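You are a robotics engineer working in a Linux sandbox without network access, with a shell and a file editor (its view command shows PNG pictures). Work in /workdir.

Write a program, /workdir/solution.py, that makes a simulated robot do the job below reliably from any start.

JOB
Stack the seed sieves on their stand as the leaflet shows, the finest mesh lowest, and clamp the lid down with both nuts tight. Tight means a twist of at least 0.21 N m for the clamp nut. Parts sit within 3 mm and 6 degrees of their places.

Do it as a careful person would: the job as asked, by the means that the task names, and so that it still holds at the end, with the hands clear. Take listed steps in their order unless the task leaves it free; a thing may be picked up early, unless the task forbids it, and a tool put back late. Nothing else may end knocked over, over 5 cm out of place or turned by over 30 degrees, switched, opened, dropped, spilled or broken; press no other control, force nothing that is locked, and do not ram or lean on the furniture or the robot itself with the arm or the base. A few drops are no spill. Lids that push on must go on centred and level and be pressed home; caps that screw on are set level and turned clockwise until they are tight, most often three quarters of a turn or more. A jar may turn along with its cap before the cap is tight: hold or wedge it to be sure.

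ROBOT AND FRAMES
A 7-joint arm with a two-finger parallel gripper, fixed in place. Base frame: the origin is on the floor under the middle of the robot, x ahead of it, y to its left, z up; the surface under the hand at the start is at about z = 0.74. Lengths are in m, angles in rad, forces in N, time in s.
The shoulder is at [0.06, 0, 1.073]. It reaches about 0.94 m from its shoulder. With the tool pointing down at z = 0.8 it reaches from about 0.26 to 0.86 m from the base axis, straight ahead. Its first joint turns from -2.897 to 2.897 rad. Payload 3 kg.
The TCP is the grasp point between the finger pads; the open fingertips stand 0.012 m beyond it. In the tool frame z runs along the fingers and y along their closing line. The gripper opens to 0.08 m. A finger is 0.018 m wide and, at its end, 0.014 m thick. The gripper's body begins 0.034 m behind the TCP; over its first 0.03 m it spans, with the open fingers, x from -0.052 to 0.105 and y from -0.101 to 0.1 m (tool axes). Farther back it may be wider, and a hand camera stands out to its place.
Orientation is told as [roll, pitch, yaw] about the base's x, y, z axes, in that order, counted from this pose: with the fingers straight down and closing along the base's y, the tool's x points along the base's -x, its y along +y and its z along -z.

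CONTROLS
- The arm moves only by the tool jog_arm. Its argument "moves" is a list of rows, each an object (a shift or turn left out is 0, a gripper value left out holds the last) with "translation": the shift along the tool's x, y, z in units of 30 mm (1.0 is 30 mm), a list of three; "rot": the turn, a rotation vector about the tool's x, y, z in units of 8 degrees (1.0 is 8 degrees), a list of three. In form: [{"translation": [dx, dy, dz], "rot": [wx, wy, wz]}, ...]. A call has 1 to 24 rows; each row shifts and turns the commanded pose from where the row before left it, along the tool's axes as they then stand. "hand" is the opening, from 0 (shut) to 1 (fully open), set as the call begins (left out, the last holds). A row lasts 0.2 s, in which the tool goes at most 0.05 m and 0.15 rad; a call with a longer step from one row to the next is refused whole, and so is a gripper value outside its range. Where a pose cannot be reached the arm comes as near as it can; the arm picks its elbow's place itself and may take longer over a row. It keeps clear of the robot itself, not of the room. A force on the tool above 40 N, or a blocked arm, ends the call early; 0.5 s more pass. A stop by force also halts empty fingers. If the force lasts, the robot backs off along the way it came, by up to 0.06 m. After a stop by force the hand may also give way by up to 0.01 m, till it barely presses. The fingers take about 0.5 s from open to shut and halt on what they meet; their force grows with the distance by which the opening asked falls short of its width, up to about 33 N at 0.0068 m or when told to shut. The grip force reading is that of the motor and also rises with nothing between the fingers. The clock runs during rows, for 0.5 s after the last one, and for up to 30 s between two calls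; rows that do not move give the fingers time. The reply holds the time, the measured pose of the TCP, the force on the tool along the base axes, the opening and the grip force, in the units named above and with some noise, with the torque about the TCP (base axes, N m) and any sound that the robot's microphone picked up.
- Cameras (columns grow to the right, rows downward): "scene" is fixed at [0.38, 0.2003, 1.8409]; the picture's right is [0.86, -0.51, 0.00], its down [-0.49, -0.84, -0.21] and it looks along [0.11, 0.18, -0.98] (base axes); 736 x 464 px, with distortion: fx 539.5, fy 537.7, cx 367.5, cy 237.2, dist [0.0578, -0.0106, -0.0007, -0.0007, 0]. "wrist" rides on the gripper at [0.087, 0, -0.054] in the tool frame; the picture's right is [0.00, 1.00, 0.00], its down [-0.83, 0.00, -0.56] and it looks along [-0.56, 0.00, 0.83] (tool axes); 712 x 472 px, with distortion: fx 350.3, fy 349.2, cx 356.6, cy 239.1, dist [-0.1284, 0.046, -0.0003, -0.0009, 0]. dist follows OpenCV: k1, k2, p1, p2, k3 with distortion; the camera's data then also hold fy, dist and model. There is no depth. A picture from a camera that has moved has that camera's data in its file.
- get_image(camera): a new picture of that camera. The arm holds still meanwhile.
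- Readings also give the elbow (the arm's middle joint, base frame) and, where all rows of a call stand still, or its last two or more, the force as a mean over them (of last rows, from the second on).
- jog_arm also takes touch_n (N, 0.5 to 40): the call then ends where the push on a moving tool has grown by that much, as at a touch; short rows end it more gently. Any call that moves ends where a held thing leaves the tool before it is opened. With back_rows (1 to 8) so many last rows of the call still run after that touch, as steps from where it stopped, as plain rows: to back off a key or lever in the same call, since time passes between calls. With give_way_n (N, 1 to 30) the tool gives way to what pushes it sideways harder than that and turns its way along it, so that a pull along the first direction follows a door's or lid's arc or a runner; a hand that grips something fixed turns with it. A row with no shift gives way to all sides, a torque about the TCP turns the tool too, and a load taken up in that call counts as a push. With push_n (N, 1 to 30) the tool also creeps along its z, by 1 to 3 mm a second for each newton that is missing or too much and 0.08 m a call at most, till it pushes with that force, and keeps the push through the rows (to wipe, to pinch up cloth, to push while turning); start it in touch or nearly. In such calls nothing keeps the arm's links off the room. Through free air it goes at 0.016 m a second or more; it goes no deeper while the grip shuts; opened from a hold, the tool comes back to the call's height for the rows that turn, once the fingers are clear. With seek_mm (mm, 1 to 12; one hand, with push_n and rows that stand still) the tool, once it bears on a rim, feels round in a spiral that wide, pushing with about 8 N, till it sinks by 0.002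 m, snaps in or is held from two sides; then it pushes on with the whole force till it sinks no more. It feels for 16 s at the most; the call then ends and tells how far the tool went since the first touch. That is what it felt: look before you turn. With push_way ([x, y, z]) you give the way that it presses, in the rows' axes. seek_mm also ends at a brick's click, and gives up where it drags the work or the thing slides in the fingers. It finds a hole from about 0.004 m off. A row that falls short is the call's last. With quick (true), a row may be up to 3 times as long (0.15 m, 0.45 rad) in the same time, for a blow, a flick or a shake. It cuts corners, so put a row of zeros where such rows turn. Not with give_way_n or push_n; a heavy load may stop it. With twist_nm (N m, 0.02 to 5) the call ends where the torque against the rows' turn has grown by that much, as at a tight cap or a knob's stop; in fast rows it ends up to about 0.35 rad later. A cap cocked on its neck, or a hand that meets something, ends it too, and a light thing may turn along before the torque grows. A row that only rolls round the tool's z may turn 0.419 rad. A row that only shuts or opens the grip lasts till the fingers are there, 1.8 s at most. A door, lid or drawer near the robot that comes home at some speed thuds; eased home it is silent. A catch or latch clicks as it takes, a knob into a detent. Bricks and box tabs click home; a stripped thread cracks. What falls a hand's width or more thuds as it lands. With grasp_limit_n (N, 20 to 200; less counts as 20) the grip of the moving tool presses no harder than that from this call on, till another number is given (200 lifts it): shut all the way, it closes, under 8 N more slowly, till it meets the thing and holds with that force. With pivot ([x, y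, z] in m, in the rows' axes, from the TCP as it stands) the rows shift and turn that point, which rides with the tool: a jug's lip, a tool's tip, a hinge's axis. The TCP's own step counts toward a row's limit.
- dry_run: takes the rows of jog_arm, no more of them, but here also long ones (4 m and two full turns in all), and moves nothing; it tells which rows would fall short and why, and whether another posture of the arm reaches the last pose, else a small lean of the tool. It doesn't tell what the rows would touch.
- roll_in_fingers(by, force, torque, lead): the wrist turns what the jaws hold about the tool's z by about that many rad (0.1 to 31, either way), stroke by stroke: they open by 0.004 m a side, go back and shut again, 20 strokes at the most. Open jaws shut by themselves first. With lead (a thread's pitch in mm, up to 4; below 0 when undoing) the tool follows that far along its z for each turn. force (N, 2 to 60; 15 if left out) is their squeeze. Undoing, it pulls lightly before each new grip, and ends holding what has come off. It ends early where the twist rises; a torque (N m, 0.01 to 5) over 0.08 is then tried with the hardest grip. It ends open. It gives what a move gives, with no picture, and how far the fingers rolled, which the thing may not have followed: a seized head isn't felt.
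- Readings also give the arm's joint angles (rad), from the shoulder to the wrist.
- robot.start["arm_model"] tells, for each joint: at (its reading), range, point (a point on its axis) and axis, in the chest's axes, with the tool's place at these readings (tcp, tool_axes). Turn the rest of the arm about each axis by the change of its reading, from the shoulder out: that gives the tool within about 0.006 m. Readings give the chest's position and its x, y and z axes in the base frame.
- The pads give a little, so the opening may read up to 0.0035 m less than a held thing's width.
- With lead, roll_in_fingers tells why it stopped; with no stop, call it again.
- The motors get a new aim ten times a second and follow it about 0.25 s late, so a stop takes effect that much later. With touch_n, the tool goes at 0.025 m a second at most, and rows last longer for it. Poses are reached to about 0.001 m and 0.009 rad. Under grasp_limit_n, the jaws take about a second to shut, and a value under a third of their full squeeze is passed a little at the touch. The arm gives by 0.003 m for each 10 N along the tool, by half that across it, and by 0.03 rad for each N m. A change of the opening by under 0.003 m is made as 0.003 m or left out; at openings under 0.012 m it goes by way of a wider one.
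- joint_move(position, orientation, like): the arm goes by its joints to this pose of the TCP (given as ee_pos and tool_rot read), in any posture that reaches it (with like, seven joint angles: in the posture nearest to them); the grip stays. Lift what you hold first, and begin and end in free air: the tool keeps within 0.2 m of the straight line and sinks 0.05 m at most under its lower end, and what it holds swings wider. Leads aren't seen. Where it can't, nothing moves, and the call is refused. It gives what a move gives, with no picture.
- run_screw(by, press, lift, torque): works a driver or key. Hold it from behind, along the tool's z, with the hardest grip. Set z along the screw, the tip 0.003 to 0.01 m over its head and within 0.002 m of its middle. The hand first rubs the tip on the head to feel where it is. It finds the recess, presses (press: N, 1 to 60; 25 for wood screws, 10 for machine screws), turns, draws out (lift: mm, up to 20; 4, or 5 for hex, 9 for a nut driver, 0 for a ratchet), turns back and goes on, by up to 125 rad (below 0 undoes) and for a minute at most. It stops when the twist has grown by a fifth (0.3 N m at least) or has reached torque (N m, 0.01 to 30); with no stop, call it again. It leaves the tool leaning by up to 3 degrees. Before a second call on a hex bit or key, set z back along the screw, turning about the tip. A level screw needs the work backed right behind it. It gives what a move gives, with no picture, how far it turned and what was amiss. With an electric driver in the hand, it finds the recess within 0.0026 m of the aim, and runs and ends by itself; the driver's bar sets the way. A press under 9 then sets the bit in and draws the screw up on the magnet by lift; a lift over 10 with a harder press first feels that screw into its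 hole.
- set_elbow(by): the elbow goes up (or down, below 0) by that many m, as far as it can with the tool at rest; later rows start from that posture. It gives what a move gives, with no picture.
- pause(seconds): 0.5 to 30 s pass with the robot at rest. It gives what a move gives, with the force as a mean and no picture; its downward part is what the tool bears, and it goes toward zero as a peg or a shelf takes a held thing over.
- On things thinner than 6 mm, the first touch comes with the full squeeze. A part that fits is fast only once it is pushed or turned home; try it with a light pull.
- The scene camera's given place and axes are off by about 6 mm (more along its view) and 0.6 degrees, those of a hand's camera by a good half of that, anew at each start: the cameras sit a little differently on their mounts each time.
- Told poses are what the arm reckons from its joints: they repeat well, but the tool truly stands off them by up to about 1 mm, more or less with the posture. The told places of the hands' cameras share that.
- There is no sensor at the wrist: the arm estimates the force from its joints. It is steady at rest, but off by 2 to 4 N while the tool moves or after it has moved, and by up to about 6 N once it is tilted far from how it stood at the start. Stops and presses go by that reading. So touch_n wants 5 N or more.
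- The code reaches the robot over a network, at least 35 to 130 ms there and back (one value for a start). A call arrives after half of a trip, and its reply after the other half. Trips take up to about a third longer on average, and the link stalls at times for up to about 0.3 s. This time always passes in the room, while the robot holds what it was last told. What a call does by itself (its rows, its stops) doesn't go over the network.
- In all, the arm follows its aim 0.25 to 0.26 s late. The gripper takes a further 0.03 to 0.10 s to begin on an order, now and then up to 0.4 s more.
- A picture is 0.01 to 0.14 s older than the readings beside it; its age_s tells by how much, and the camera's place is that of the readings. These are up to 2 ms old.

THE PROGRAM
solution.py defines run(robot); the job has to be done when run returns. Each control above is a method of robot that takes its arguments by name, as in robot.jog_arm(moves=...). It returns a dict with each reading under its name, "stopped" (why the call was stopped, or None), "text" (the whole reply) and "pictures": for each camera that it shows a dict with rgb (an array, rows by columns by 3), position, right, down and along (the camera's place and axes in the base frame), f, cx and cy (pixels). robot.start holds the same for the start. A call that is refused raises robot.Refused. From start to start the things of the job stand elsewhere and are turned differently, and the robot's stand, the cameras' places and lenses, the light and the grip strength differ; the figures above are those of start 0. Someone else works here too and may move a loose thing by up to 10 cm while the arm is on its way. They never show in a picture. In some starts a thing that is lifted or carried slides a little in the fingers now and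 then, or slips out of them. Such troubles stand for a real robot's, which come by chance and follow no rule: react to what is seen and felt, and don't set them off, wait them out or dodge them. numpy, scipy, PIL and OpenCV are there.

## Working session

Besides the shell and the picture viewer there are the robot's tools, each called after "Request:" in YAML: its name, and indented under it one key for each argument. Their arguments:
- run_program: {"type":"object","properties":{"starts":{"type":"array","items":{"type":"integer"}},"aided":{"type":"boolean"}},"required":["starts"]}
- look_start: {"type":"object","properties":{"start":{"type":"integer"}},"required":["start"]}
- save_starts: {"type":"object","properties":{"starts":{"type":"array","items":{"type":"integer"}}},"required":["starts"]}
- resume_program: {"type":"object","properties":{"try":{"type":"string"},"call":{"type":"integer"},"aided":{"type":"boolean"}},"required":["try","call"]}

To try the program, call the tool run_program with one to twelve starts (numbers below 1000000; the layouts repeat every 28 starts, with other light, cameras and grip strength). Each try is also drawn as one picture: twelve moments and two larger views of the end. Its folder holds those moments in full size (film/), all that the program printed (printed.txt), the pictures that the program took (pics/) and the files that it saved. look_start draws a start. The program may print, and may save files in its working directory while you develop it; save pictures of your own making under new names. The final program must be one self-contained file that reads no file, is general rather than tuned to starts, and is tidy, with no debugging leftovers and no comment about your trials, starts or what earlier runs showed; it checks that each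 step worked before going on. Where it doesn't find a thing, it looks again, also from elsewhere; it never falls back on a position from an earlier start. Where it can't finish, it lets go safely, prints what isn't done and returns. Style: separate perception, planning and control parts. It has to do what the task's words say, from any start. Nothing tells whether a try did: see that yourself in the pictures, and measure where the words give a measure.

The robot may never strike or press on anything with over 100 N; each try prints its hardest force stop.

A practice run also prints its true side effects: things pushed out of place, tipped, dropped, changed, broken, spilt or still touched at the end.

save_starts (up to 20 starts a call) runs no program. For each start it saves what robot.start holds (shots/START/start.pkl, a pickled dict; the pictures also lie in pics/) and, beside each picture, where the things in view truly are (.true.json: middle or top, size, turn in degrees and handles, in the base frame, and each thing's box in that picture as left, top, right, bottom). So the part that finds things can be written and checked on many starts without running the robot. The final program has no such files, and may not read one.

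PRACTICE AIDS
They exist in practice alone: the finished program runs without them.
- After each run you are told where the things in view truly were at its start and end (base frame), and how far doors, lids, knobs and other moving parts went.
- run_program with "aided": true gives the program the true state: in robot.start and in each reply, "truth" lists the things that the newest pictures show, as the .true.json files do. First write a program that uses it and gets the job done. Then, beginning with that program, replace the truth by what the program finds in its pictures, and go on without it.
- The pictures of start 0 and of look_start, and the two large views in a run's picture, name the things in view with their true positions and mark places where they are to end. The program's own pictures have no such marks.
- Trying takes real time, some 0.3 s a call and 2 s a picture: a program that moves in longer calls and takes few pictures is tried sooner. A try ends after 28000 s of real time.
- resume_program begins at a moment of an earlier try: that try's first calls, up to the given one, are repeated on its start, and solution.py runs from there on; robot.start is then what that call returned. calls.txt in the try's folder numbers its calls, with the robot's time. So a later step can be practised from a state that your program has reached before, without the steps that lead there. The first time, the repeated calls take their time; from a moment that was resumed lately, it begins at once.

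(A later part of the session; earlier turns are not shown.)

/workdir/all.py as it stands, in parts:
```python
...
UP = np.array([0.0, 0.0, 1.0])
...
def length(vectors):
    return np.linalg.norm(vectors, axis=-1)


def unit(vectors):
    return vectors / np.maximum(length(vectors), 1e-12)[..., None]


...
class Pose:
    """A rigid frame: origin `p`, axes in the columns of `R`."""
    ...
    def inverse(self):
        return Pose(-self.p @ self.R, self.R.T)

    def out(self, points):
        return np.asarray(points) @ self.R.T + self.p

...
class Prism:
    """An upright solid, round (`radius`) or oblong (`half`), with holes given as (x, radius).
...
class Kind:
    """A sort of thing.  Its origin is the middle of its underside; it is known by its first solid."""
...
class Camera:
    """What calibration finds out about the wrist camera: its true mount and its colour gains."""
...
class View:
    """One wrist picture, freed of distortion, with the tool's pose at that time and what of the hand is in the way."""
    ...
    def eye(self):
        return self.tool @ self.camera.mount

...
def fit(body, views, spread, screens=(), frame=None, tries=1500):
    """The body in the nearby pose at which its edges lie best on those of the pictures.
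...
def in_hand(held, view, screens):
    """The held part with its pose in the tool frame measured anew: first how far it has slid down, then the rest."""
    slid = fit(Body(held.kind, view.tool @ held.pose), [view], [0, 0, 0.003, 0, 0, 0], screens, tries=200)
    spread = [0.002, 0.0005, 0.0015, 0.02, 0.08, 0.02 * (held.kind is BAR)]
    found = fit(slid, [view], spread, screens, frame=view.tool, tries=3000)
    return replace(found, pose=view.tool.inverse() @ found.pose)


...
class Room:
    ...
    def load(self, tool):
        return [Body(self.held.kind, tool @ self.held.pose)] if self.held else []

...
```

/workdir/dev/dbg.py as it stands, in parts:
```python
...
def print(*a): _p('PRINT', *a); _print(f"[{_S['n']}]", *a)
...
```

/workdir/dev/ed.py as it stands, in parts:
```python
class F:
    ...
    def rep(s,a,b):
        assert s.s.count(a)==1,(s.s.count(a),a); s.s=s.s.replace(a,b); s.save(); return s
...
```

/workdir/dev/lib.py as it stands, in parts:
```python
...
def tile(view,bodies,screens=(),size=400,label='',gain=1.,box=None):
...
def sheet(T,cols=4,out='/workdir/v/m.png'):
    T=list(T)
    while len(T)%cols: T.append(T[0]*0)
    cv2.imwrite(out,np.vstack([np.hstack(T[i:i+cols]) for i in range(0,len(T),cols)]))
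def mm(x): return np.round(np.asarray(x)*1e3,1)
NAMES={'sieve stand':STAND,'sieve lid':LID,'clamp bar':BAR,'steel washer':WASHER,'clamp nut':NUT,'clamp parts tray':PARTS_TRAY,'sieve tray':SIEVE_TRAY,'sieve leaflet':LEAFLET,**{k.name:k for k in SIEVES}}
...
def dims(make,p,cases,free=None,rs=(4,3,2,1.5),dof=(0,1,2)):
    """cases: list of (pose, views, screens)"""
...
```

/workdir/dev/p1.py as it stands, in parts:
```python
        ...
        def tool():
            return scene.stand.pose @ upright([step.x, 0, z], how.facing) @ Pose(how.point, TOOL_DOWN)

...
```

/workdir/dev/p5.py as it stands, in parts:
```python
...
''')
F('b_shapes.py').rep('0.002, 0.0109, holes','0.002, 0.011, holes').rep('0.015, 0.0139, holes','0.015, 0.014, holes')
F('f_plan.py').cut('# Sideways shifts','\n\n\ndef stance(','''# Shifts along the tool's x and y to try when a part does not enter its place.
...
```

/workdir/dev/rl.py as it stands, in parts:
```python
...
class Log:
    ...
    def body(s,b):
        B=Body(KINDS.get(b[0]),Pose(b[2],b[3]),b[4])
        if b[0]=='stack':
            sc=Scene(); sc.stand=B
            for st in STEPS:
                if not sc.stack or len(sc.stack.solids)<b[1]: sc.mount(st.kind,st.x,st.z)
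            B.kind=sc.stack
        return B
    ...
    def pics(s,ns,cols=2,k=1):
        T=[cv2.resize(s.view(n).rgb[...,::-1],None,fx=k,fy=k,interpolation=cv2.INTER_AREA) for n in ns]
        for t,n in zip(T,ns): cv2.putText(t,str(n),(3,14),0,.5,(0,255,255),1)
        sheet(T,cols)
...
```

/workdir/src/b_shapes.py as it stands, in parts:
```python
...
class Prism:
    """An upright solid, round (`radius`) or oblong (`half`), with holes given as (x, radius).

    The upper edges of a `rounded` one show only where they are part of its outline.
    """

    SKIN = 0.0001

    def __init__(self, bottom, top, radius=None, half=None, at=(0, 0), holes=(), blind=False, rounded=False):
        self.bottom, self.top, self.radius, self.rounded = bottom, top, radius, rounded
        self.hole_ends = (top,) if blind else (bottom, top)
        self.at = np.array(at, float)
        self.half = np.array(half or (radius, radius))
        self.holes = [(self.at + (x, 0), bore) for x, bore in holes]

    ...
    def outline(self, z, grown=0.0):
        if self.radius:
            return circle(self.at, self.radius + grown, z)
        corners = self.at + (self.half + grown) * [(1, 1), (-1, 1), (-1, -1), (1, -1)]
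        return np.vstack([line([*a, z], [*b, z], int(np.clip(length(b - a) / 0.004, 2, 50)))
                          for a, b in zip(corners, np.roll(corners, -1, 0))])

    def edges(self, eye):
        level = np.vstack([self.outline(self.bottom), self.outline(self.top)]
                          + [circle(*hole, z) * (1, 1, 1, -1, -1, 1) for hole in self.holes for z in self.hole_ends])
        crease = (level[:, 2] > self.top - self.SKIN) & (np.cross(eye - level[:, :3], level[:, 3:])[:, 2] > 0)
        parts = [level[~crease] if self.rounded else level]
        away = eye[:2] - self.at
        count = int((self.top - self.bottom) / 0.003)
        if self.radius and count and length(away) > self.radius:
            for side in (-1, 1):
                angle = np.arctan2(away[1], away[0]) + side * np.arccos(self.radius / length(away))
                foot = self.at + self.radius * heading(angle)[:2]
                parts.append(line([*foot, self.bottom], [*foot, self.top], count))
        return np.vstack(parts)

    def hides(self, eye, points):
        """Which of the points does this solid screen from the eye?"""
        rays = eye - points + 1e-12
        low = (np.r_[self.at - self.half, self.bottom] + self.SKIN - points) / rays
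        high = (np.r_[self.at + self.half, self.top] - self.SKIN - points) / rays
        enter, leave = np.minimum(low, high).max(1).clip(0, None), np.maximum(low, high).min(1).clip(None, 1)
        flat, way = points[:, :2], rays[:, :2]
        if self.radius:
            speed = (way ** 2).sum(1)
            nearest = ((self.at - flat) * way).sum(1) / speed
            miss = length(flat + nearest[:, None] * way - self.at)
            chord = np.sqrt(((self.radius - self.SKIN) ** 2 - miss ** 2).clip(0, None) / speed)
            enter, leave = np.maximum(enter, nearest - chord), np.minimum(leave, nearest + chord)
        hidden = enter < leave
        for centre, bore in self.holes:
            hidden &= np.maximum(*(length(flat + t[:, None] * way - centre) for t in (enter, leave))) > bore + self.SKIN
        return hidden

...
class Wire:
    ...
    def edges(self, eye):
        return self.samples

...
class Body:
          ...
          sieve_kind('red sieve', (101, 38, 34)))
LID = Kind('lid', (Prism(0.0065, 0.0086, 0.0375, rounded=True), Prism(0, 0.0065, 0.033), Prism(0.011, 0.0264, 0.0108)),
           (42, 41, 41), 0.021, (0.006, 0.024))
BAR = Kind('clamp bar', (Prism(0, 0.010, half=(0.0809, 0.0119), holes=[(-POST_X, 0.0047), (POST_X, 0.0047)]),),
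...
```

View /workdir/v/m.png

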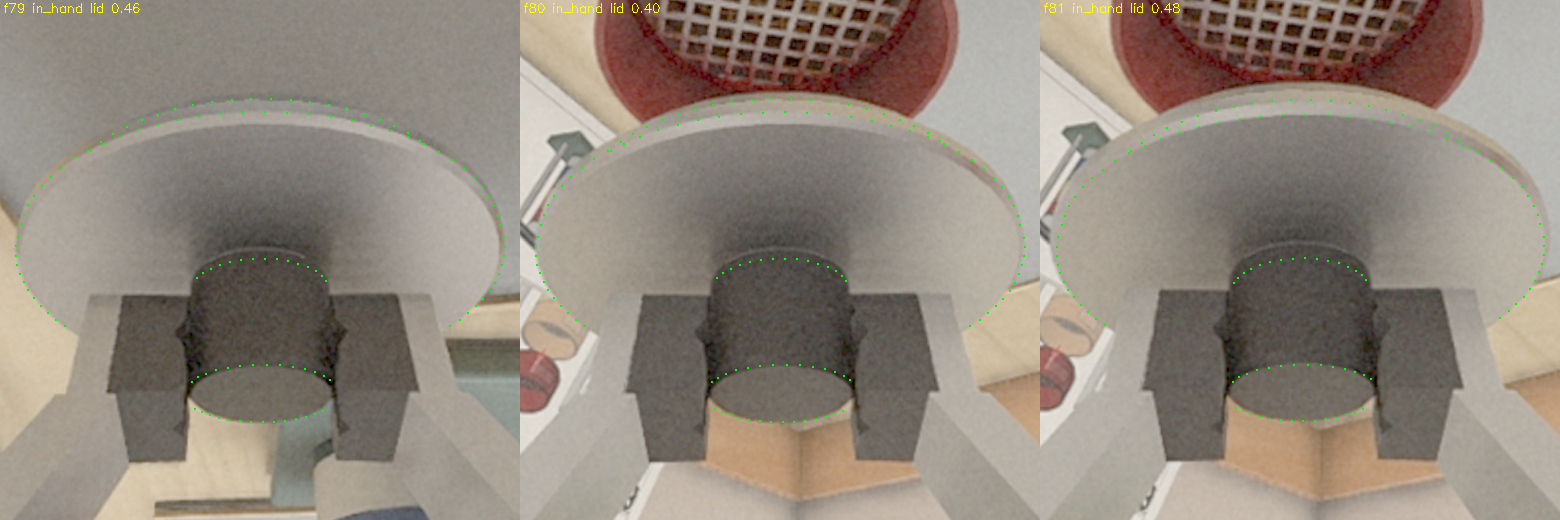

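```bash
cd /workdir/dev && ls ../runs | sed 's/_start.*//' | uniq -c | tail -12 | tr '\n' ' '; ls ../data/*.pkl | wc -l; du -sh ../data ../runs; cat > t17.py <<'E'
from rl import *
import os
C=[]
for d in sorted(glob.glob('/workdir/runs/*/log.pkl')):
    n=d.split('/')[-2].replace('start','')
    if int(n[:3])<17: continue
    try: L=Log(n)
    except Exception as e: print(n,e); continue
    for i,f in enumerate(L.fits):
        if f['who']=='in_hand' and L.fits[i-1]['who']=='in_hand' and L.fits[i-1]['n']==f['n']:
            v=L.d['views'][f['views'][-1]]
            C.append(dict(run=n,i=i,kind=f['end'][0],first=L.fits[i-1],f=f,v=v,mount=L.d['mount'],gains=L.d['gains']))
pickle.dump(C,open('/workdir/data/inhand.cases','wb'))
import collections; print(collections.Counter(c['kind'] for c in C))
E
python3 t17.py
```

```text
      1 017       1 018       1 019       6 020       4 021       4 022       4 023       2 024       3 025       4 026       2 027      12 028 28
998M	../data
3.4G	../runs
Counter({'washer': 159, 'nut': 123, 'clamp bar': 81, 'catch pan': 76, 'blue sieve': 76, 'lid': 69, 'green sieve': 62, 'yellow sieve': 59, 'orange sieve': 56, 'red sieve': 56})
```

```bash
cd /workdir/dev && cat > ih.py <<'E'
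from rl import *
C=pickle.load(open('/workdir/data/inhand.cases','rb'))
LL=Log.__new__(Log)
def mk(c):
    cam=Camera(); cam.mount=Pose(*c['mount']); cam.gains=np.float32(c['gains']); p=dict(c['v']['pic']); p['rgb']=cv2.imdecode(np.frombuffer(p['png'],np.uint8),1)
    return View(p,cam,c['v']['opening'])
def truth(c,b):
    T=c['v']['truth']; T=T['things'] if isinstance(T,dict) else T
    T=[x for x in T if NAMES.get(x['name']) and NAMES[x['name']].name==b.kind.name]
    return min(T,key=lambda x:length(b.middle-x['centre'])) if T else None
E
python3 -c "
from ih import *
T=[]
for c in [c for c in C if c['kind']=='lid'][1::9][:8]:
    v=mk(c); b=LL.body(c['f']['end']); T.append(tile(v,[b],size=480,gain=1.8,label=c['run']))
sheet(T,4); print(truth(c,b))"
```

```text
{'name': 'sieve lid', 'centre': [0.363, 0.546, 0.958], 'size': [0.076, 0.076, 0.027], 'yaw': 159.0, 'tilt': 1, 'foot_top_z': [0.943, 0.973]}
```

View /workdir/v/m.png

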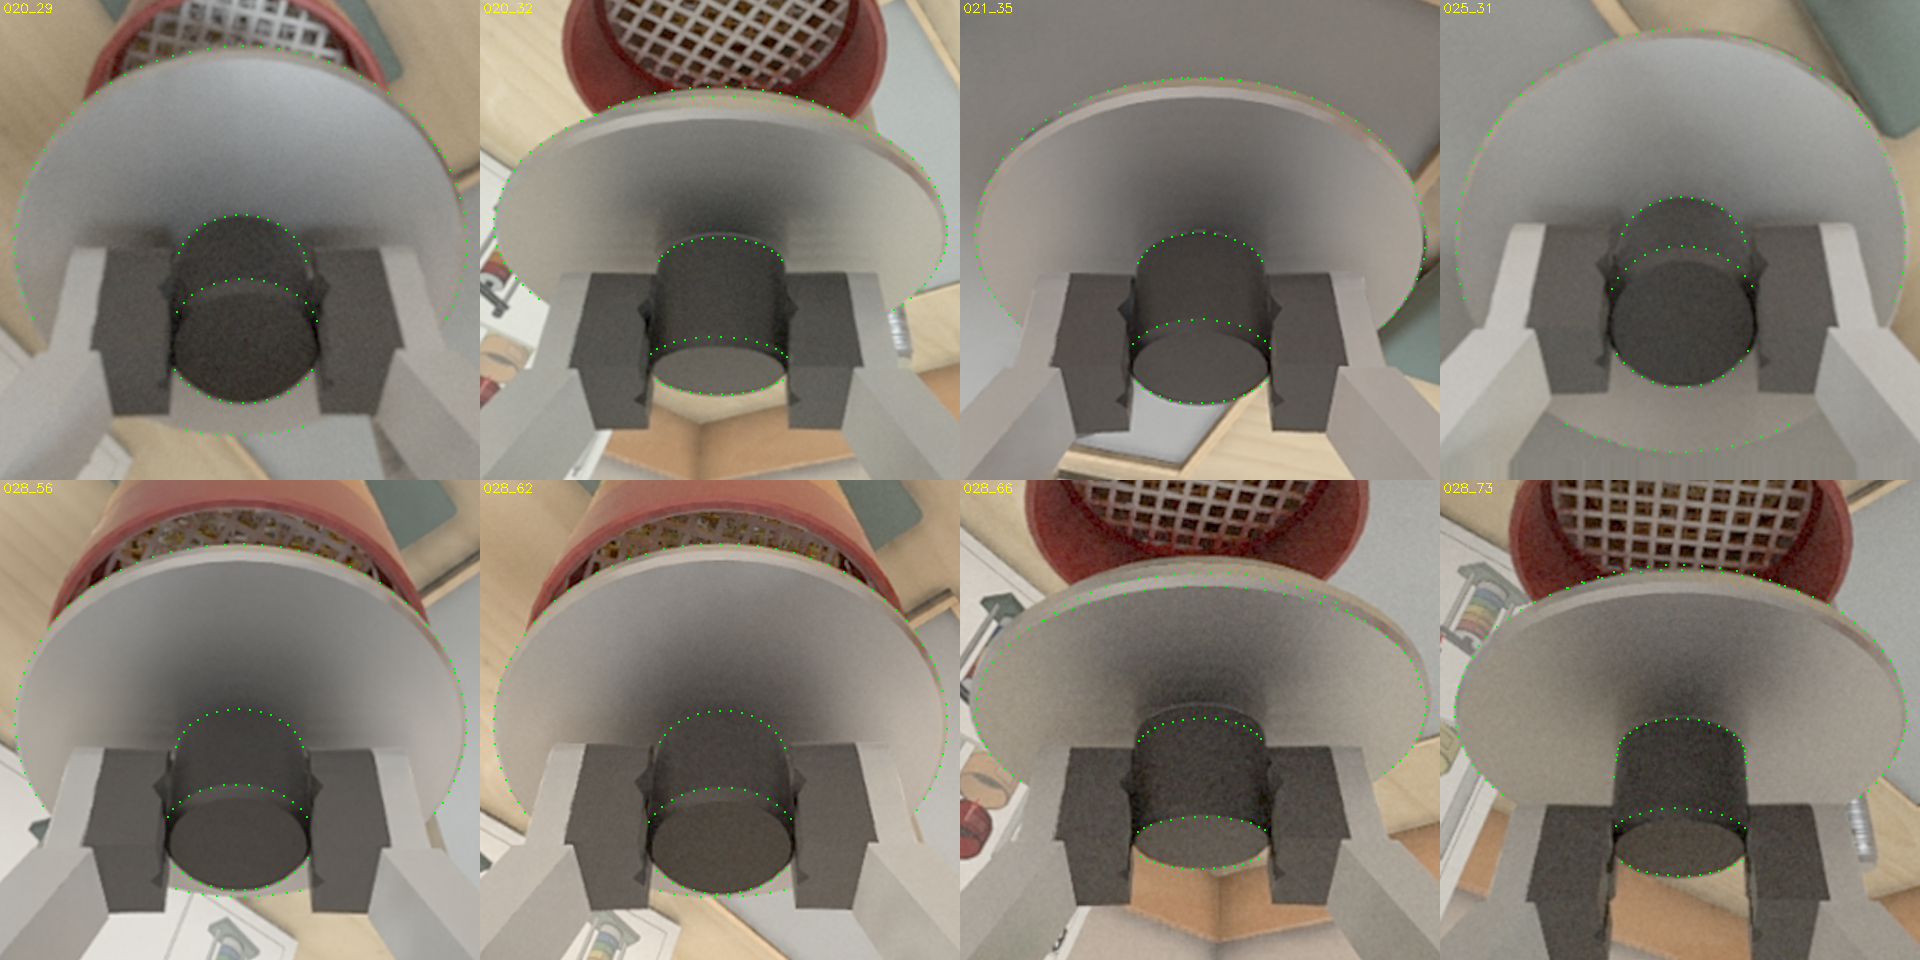

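```bash
cd /workdir/dev && cat > t18.py <<'E'
from ih import *
cs=[c for c in C if c['kind']=='lid' and c['run']!='028_66']
cases=[(LL.body(c['f']['end']).pose,[mk(c)],[]) for c in cs[1::5]]
def make(p): return Kind('lid',(Prism(p['a'],p['b'],0.0378),Prism(p['b'],p['c'],p['r1']),Prism(p['k0'],p['k1'],p['r2']),Prism(p['k1'],0.027,p['r3'])))
p=dict(a=.006,b=.0086,c=.010,r1=.036,k0=.0105,k1=.0258,r2=.011,r3=.0098)
B=dims(make,p,cases,rs=(3,2,1.5,1.5),dof=(0,1,2,3,4))
T=[tile(c[1][0],[b],size=480,gain=1.8) for c,b in list(zip(cases,B))[::3][:4]]; sheet(T,4)
print([mm(b.pose.out(UP*.0135)-truth(c,b)['centre']).tolist() for c,b in zip(cs[1::5],B) if truth(c,b)])
E
time python3 t18.py | cut -c1-900
```

```text
{'a': 6.02, 'b': 8.14, 'c': 9.1, 'r1': 36.75, 'k0': 10.31, 'k1': 25.77, 'r2': 10.83, 'r3': 9.69} poses [[0.19, 0.24, 0.14, -7.99, -2.92], [-0.22, -0.41, 0.76, -15.53, 10.11], [0.29, 0.53, -0.02, -6.58, 3.21], [0.34, 0.38, -0.06, -4.78, 0.28], [0.31, 0.53, -0.05, -2.39, 0.32], [-0.25, 0.31, 0.87, 12.29, 7.32], [0.37, 0.43, 0.05, -0.25, 0.09], [0.09, 0.47, -0.08, -6.88, -1.83], [0.17, -0.05, 0.1, -12.78, 8.07], [0.31, 0.35, -0.07, -5.83, 2.21], [0.41, 0.46, -0.16, -4.68, 2.57], [0.19, 0.32, 0.07, -7.46, -2.99], [-0.07, 0.49, -0.02, -11.68, -4.79]] res 0.09
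[[-0.0, 0.2, 0.6], [-0.2, 0.9, 1.1], [0.1, -0.6, 0.8], [-0.7, 0.0, 0.2], [0.9, -1.0, -0.1], [0.2, 0.3, 0.3], [0.4, -0.3, 0.9], [-0.1, 0.1, 1.0], [-0.3, -0.9, 0.6], [-0.6, -0.2, 0.6], [0.9, 0.0, 1.1], [0.3, 0.2, 0.7], [0.1, -0.3, 0.3]]
real	0m7.986s
user	0m10.952s
sys	0m0.351s
```

View /workdir/v/m.png

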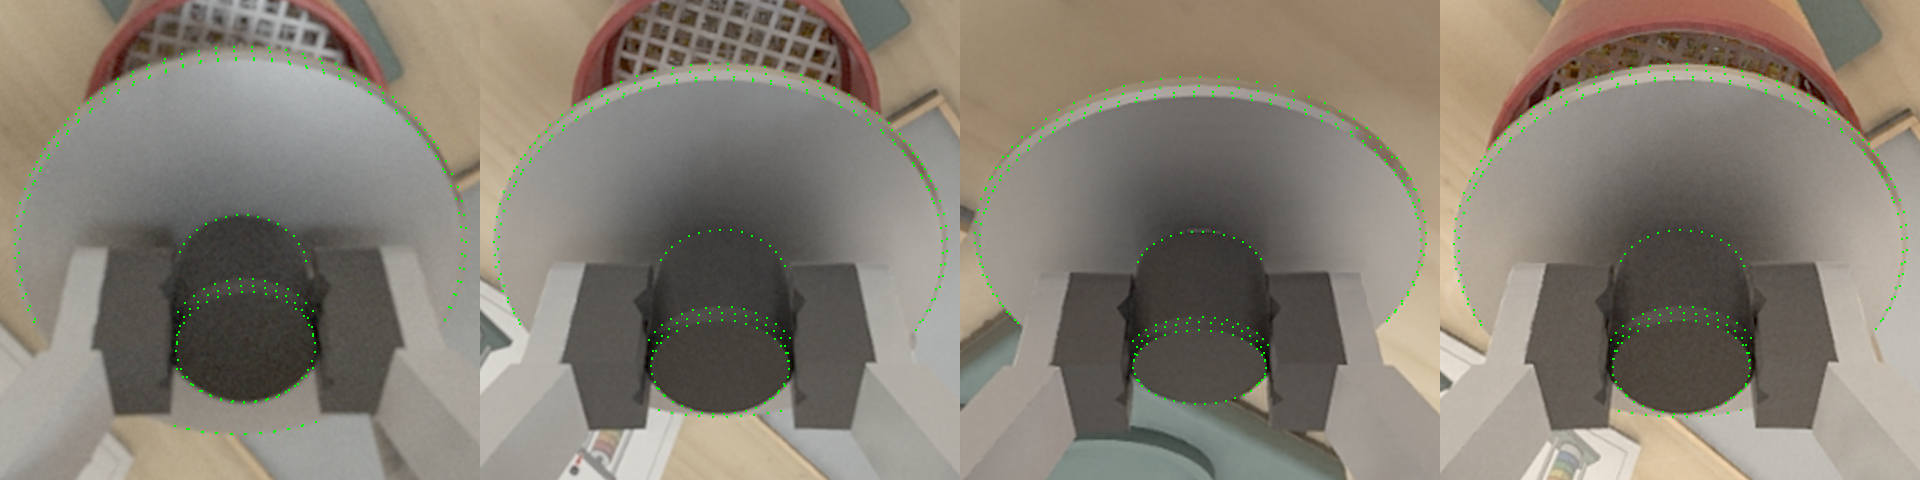

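```bash
cd /workdir/dev && sed -i "s/Prism(p\['b'\],p\['c'\]/Prism(p['c'],p['c']/; s/Prism(p\['k1'\],0.027/Prism(0.027,0.027/" t18.py && python3 t18.py | sed 's/poses.*res/res/' | cut -c1-600
```

```text
{'a': 5.99, 'b': 8.07, 'c': 9.18, 'r1': 36.81, 'k0': 10.24, 'k1': 25.68, 'r2': 10.81, 'r3': 9.71} res 0.1
[[0.0, 0.2, 0.6], [-0.2, 0.9, 1.1], [0.2, -0.6, 0.8], [-0.7, 0.0, 0.3], [0.9, -1.0, 0.0], [0.2, 0.3, 0.3], [0.4, -0.3, 1.0], [-0.1, 0.1, 1.1], [-0.3, -0.9, 0.6], [-0.6, -0.2, 0.7], [0.9, 0.0, 1.3], [0.3, 0.2, 0.6], [0.1, -0.3, 0.3]]
```

View /workdir/v/m.png

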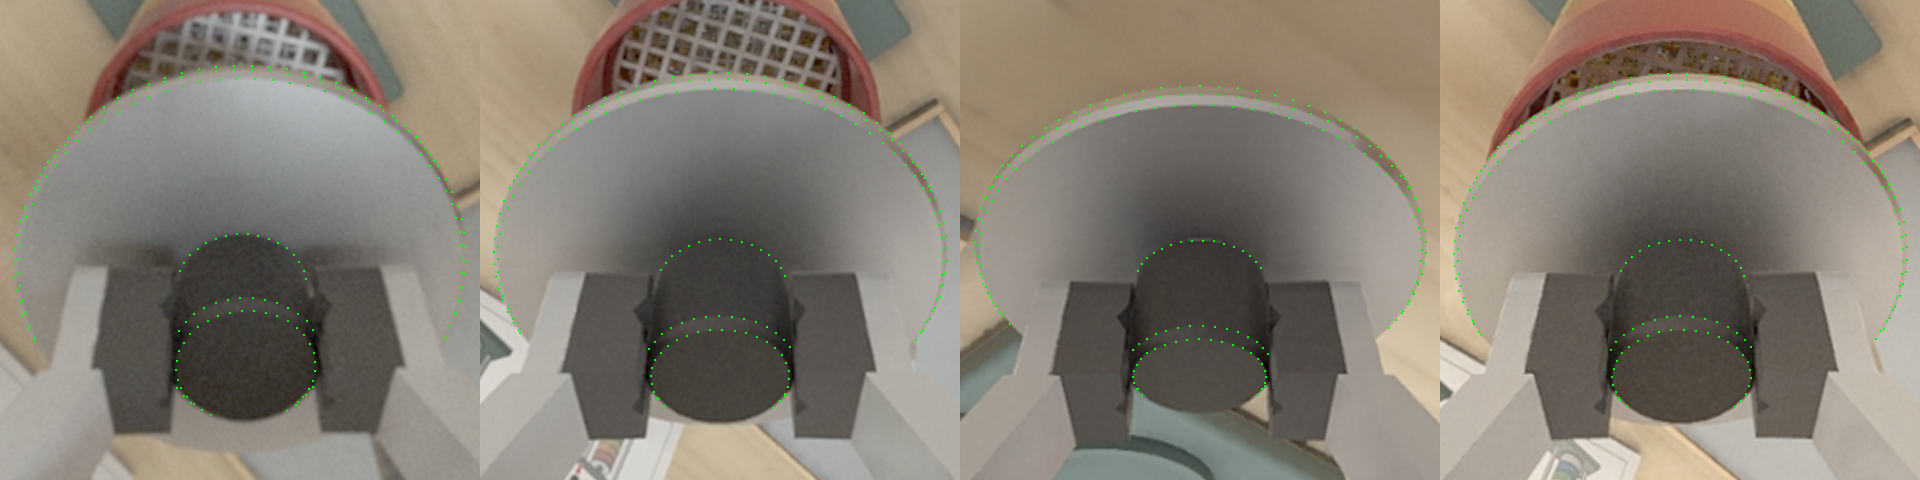

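```bash
cd /workdir/dev && cp -r ../src ../data/src_028 && cat ed.py && python3 - <<'E'
from ed import *
f=F('b_shapes.py')
f.rep('''    The upper edges of a `rounded` one show only where they are part of its outline.
''','''    The upper edges of a `rounded` one show only where they are part of its outline; a `bevel` shows two edges.
''')
f.rep('''holes=(), blind=False, rounded=False):
        self.bottom, self.top, self.radius, self.rounded = bottom, top, radius, rounded''','''holes=(), blind=False, rounded=False, bevel=0.0):
        self.bottom, self.top, self.radius, self.rounded, self.bevel = bottom, top, radius, rounded, bevel''')
f.rep('''        level = np.vstack([self.outline(self.bottom), self.outline(self.top)]
''','''        level = np.vstack([self.outline(self.bottom), self.outline(self.top, -self.bevel)]
''')
f.rep('''        away = eye[:2] - self.at
''','''        if self.bevel:
            parts.append(self.outline(self.top - self.bevel))
        away = eye[:2] - self.at
''')
f.rep("np.r_[self.at + self.half, self.top] - self.SKIN","np.r_[self.at + self.half, self.top - self.bevel] - self.SKIN")
E
cat > t19.py <<'E'
from rl import *
NEW=replace(LID,solids=(Prism(0.006,0.0092,0.0378,bevel=.0011),Prism(0,0.006,0.033),Prism(0.0102,0.027,0.0108,bevel=.0012)))
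NEW2=replace(LID,solids=(Prism(0.0061,0.0093,0.0379,bevel=.0012),Prism(0,0.006,0.033),Prism(0.0105,0.0272,0.0109,bevel=.0012)))
import collections,os
if not os.path.exists('/workdir/data/lid.cases'):
  C=[]
  for d in sorted(glob.glob('/workdir/runs/*/log.pkl')):
    n=d.split('/')[-2].replace('start','')
    if int(n[:3])<17: continue
    L=Log(n)
    for i,f in enumerate(L.fits):
        if f['end'][0]=='lid' and not (f['who']=='in_hand' and f['spread'][0]):
            C.append(dict(run=n,i=i,f=f,vs=[L.d['views'][k] for k in f['views']],mount=L.d['mount'],gains=L.d['gains']))
  pickle.dump(C,open('/workdir/data/lid.cases','wb'))
from ih import mk,truth,LL
C=pickle.load(open('/workdir/data/lid.cases','rb'))
R=collections.defaultdict(list); carry={}
for c in C:
    f=c['f']; V=[mk({**c,'v':v}) for v in c['vs']]; S=[LL.body(b) for b in f['screens']]; b=LL.body(f['start']); t=truth({'v':c['vs'][-1]},b)
    if not t or length(b.middle-t['centre'])>.01: continue
    for k,K in enumerate((LID,NEW,NEW2)):
        if f['who']=='in_hand':
            h=carry.get((c['run'],k)) or Body(K,V[0].tool.inverse()@b.pose)
            r=in_hand(h,V[0],S); carry[c['run'],k]=r; r=replace(r,pose=V[0].tool@r.pose)
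        else: r=fit(Body(K,b.pose),V,f['spread'],S,tries=3000); carry.pop((c['run'],k),0)
        e=mm((r.pose.out(UP*.0135)-t['centre'])); R[f['who'],k].append((r.match,np.hypot(*e[:2]),e[2],e@unit(V[-1].tool.R[:,0]*(1,1,0)),abs(np.degrees(r.pose.tilt)-t['tilt'])))
for k in sorted(R):
    A=np.array(R[k]); print(k,len(A),'min',A.min(0).round(2),'med',np.median(A,0).round(2),'max',A.max(0).round(2),'sd',A.std(0).round(2))
E
time python3 t19.py
```

```text
class F:
    def __init__(s,n): s.n='/workdir/src/'+n; s.s=open(s.n).read()
    def rep(s,a,b):
        assert s.s.count(a)==1,(s.s.count(a),a); s.s=s.s.replace(a,b); s.save(); return s
    def cut(s,a,b,new):
        assert s.s.count(a)==1,(s.s.count(a),a); i=s.s.index(a); j=s.s.index(b,i+1) if b else len(s.s); s.s=s.s[:i]+new+s.s[j:]; s.save(); return s
    def save(s): open(s.n,'w').write(s.s)
('in_hand', 0) 69 min [ 0.44  0.   -0.9  -2.89  0.01] med [0.51 1.   0.5  0.64 0.63] max [0.64 2.9  1.4  1.87 3.46] sd [0.04 0.61 0.48 0.91 0.77]
('in_hand', 1) 69 min [ 0.48  0.1  -0.3  -0.59  0.01] med [0.55 0.61 0.6  0.37 0.24] max [0.61 1.75 1.6  1.23 0.77] sd [0.03 0.39 0.39 0.43 0.19]
('in_hand', 2) 69 min [ 0.47  0.14 -0.5  -0.69  0.01] med [0.54 0.58 0.3  0.18 0.29] max [0.61 1.66 1.2  1.01 0.84] sd [0.03 0.35 0.38 0.41 0.19]
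('shows_in_place', 0) 19 min [ 0.61  0.   -0.9  -0.12  0.2 ] med [0.67 0.63 0.6  0.48 0.5 ] max [0.69 1.65 1.1  1.49 1.08] sd [0.02 0.46 0.46 0.47 0.25]
('shows_in_place', 1) 19 min [ 0.51  0.2  -0.2  -0.32  0.04] med [0.58 0.63 0.8  0.46 0.16] max [0.6  1.3  1.6  0.99 0.39] sd [0.02 0.35 0.42 0.39 0.1 ]
('shows_in_place', 2) 19 min [ 0.52  0.1  -0.5  -0.64  0.  ] med [0.58 0.71 0.5  0.28 0.24] max [0.6  1.12 1.3  0.94 0.51] sd [0.02 0.31 0.43 0.42 0.13]
('track_part', 0) 66 min [ 0.65  0.   -2.   -1.32  0.08] med [ 0.77  0.82 -0.05 -0.04  0.54] max [0.8  1.41 1.3  0.88 2.58] sd [0.02 0.37 0.71 0.5  0.39]
('track_part', 1) 66 min [ 0.59  0.1  -1.8  -1.61  0.02] med [ 0.66  0.86  0.6  -0.08  0.32] max [0.69 1.66 1.6  0.88 2.92] sd [0.02 0.41 0.79 0.57 0.36]
('track_part', 2) 66 min [ 0.6   0.1  -2.3  -1.83  0.  ] med [ 0.66  0.88  0.05 -0.29  0.44] max [0.69 1.88 1.2  0.72 2.84] sd [0.02 0.43 0.84 0.58 0.35]
real	1m45.660s
user	1m46.320s
sys	0m5.010s
```

```bash
cd /workdir/dev && python3 - <<'E'
from ed import *
F('b_shapes.py').rep('''LID = Kind('lid', (Prism(0.0065, 0.0086, 0.0375, rounded=True), Prism(0, 0.0065, 0.033), Prism(0.011, 0.0264, 0.0108)),
           (42, 41, 41), 0.021, (0.006, 0.024))''','''LID = Kind('lid', (Prism(0.0061, 0.0093, 0.0379, bevel=0.0012), Prism(0, 0.0061, 0.033),
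                   Prism(0.0105, 0.0272, 0.0109, bevel=0.0012)), (42, 41, 41), 0.021, (0.006, 0.024))''')
E
grep -h find_stand ../runs/028_start69/log.txt | cut -c1-130; for d in ../runs/02[0-8]_start*/; do [ -f $d/log.txt ] && grep "^\[[0-9] .*find_stand" $d/log.txt | awk '{printf "%s%s ", $1,$6}' | sed 's/\[1m/m/g'; echo -n "| "; done; python3 -c "
from rl import *
L=Log('028_69'); L.pics(list(L.d['views']))"
```

```text
[1 1s]   f1 find_stand stand m0.25 d[2.4 1.  0.4] r[  0.   0. -42.] ERR [263.4 110.    0.4] tilt 0|0
m0.52 | m0.60 | m0.54 | m0.50 | m0.51 | m0.59 m0.50 | m0.54 | m0.59 | m0.61 | m0.57 | | | | | m0.54 | m0.59 | m0.61 | m0.57 | m0.54 | m0.57 | m0.54 | m0.54 | m0.57 | m0.54 | m0.59 | m0.61 | m0.57 | m0.54 | m0.59 | m0.58 | m0.58 | m0.64 | m0.55 m0.27 | m0.55 | m0.53 | m0.49 | m0.57 | m0.25 | m0.57 | [7m0.57 | m0.53 m0.34 | 
```

View /workdir/v/m.png

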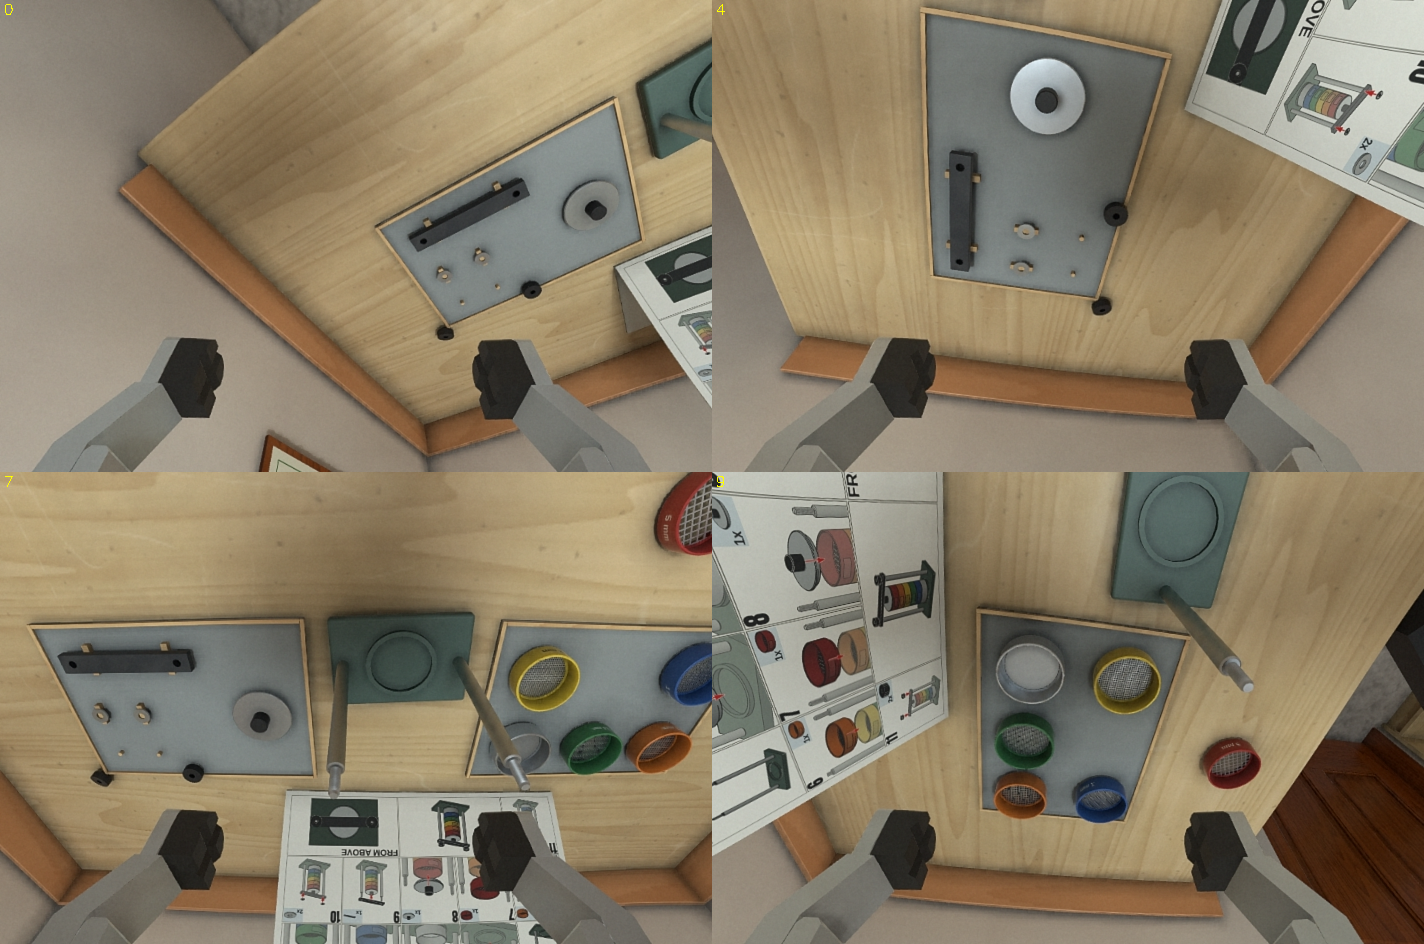

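```bash
cd /workdir/dev && grep -h "wrench" ../runs/028_start6[245]/log.txt | cut -c1-200; python3 - <<'E'
import pickle,glob
for d in sorted(glob.glob('/workdir/data/028_*.pkl')):
    D=pickle.load(open(d,'rb'))
    print(d[-10:-4],[(round(c[3]['width']*1e3,1),c[3]['grasp_force']) for c in D['calls'] if c[2].get('hand')==0][::3], [c[3]['stopped'][:90] for c in D['calls'] if c[1]=='roll_in_fingers' and c[3]['stopped']][:1])
E
```

```text
[365 711s]   wrench 0.34 26.9/0.19 26.5/0.17 25.6/0.12 25.4/0.45 25.2/0.37 25.4/0.51 25.4/0.57 25.4/0.76 25.8/0.59 26.7/0.44
[438 954s]   wrench 0.35 26.0/0.26 25.4/0.08 25.4/0.32 25.2/0.52 25.4/0.59 25.4/0.53 25.4/0.75 26.2/0.57 26.9/0.6
[451 970s]   wrench 0.33 25.4/0.53 25.4/0.75 26.2/0.57 26.9/0.6 25.8/0.11 26.5/0.62 27.1/0.31
[399 788s]   wrench 0.21 27.1/0.04 27.4/0.26 27.4/0.24 27.4/0.06 27.1/0.14 26.1/0.2 25.7/0.48 25.7/0.47 25.7/0.53 26.4/0.45 27.1/0.28
[470 1029s]   wrench 0.22 27.4/-0.11 27.4/0.04 27.1/0.1 26.4/0.01 25.7/0.12 25.4/0.41 25.4/0.37 26.1/0.32 26.7/0.26
[485 1048s]   wrench 0.22 26.1/0.32 26.7/0.26 25.4/0.12 26.1/0.26 27.1/0.3
[377 729s]   wrench 0.29 25.9/-0.22 25.5/0.21 25.5/0.5 25.5/0.62 25.5/0.64 25.5/0.54 26.2/0.22 26.9/0.37
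[460 986s]   wrench 0.25 26.9/0.23 26.9/0.54 27.3/0.37 26.9/0.28 26.6/0.29 25.9/0.01 25.5/0.57 25.5/0.55 25.5/0.62 26.2/0.32 26.9/0.26
[480 1010s]   wrench 0.24 26.9/0.11 27.3/0.4 26.9/-0.02 26.6/0.07 25.9/0.03 25.5/0.54 26.2/0.51 26.9/0.42
028_56 [(4.0, 25.0), (3.6, 25.3), (21.2, 25.1), (20.8, 25.0), (27.0, 25.3)] ['the twist at the wrist rose to the torque asked for']
028_59 [(3.4, 25.9), (4.2, 26.0), (21.1, 25.8), (20.0, 26.3), (26.7, 26.0)] ['the twist at the wrist rose to the torque asked for']
028_61 [(3.0, 27.1), (4.0, 27.3), (3.6, 26.9), (20.5, 27.1), (27.1, 27.0), (27.1, 27.5)] ['the twist at the wrist rose to the torque asked for']
028_62 [(3.2, 31.5), (3.8, 32.3), (21.0, 31.8), (19.5, 32.1), (25.8, 32.1)] ['the twist at the wrist rose to the torque asked for']
028_64 [(3.6, 19.7), (3.3, 20.2), (4.0, 20.3), (19.8, 19.9), (27.1, 19.6), (25.4, 20.1)] ['the twist at the wrist rose to the torque asked for']
028_65 [(3.8, 36.9), (3.2, 36.5), (21.0, 29.4), (20.6, 27.9), (26.9, 28.7)] ['the twist at the wrist rose to the torque asked for']
028_66 [(4.1, 35.0), (2.9, 35.6), (20.9, 27.2), (20.9, 27.3), (26.8, 27.4)] ['the twist at the wrist rose to the torque asked for']
028_67 [(3.4, 21.3), (4.0, 22.1), (21.1, 22.2), (19.8, 22.0), (27.2, 22.4)] ['the twist at the wrist rose to the torque asked for']
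028_69 [] []
028_71 [(3.2, 29.8), (4.2, 30.4), (21.0, 29.7), (20.6, 30.0), (26.0, 30.1)] ['the twist at the wrist rose to the torque asked for']
028_73 [(4.1, 21.3), (3.5, 22.0), (4.3, 22.0), (20.3, 21.6), (27.0, 22.2), (27.3, 22.4)] ['the twist at the wrist rose to the torque asked for']
028_74 [(3.4, 35.3), (4.3, 35.7), (21.1, 29.3), (20.9, 27.5), (25.7, 27.2)] ['the twist at the wrist rose to the torque asked for']
```

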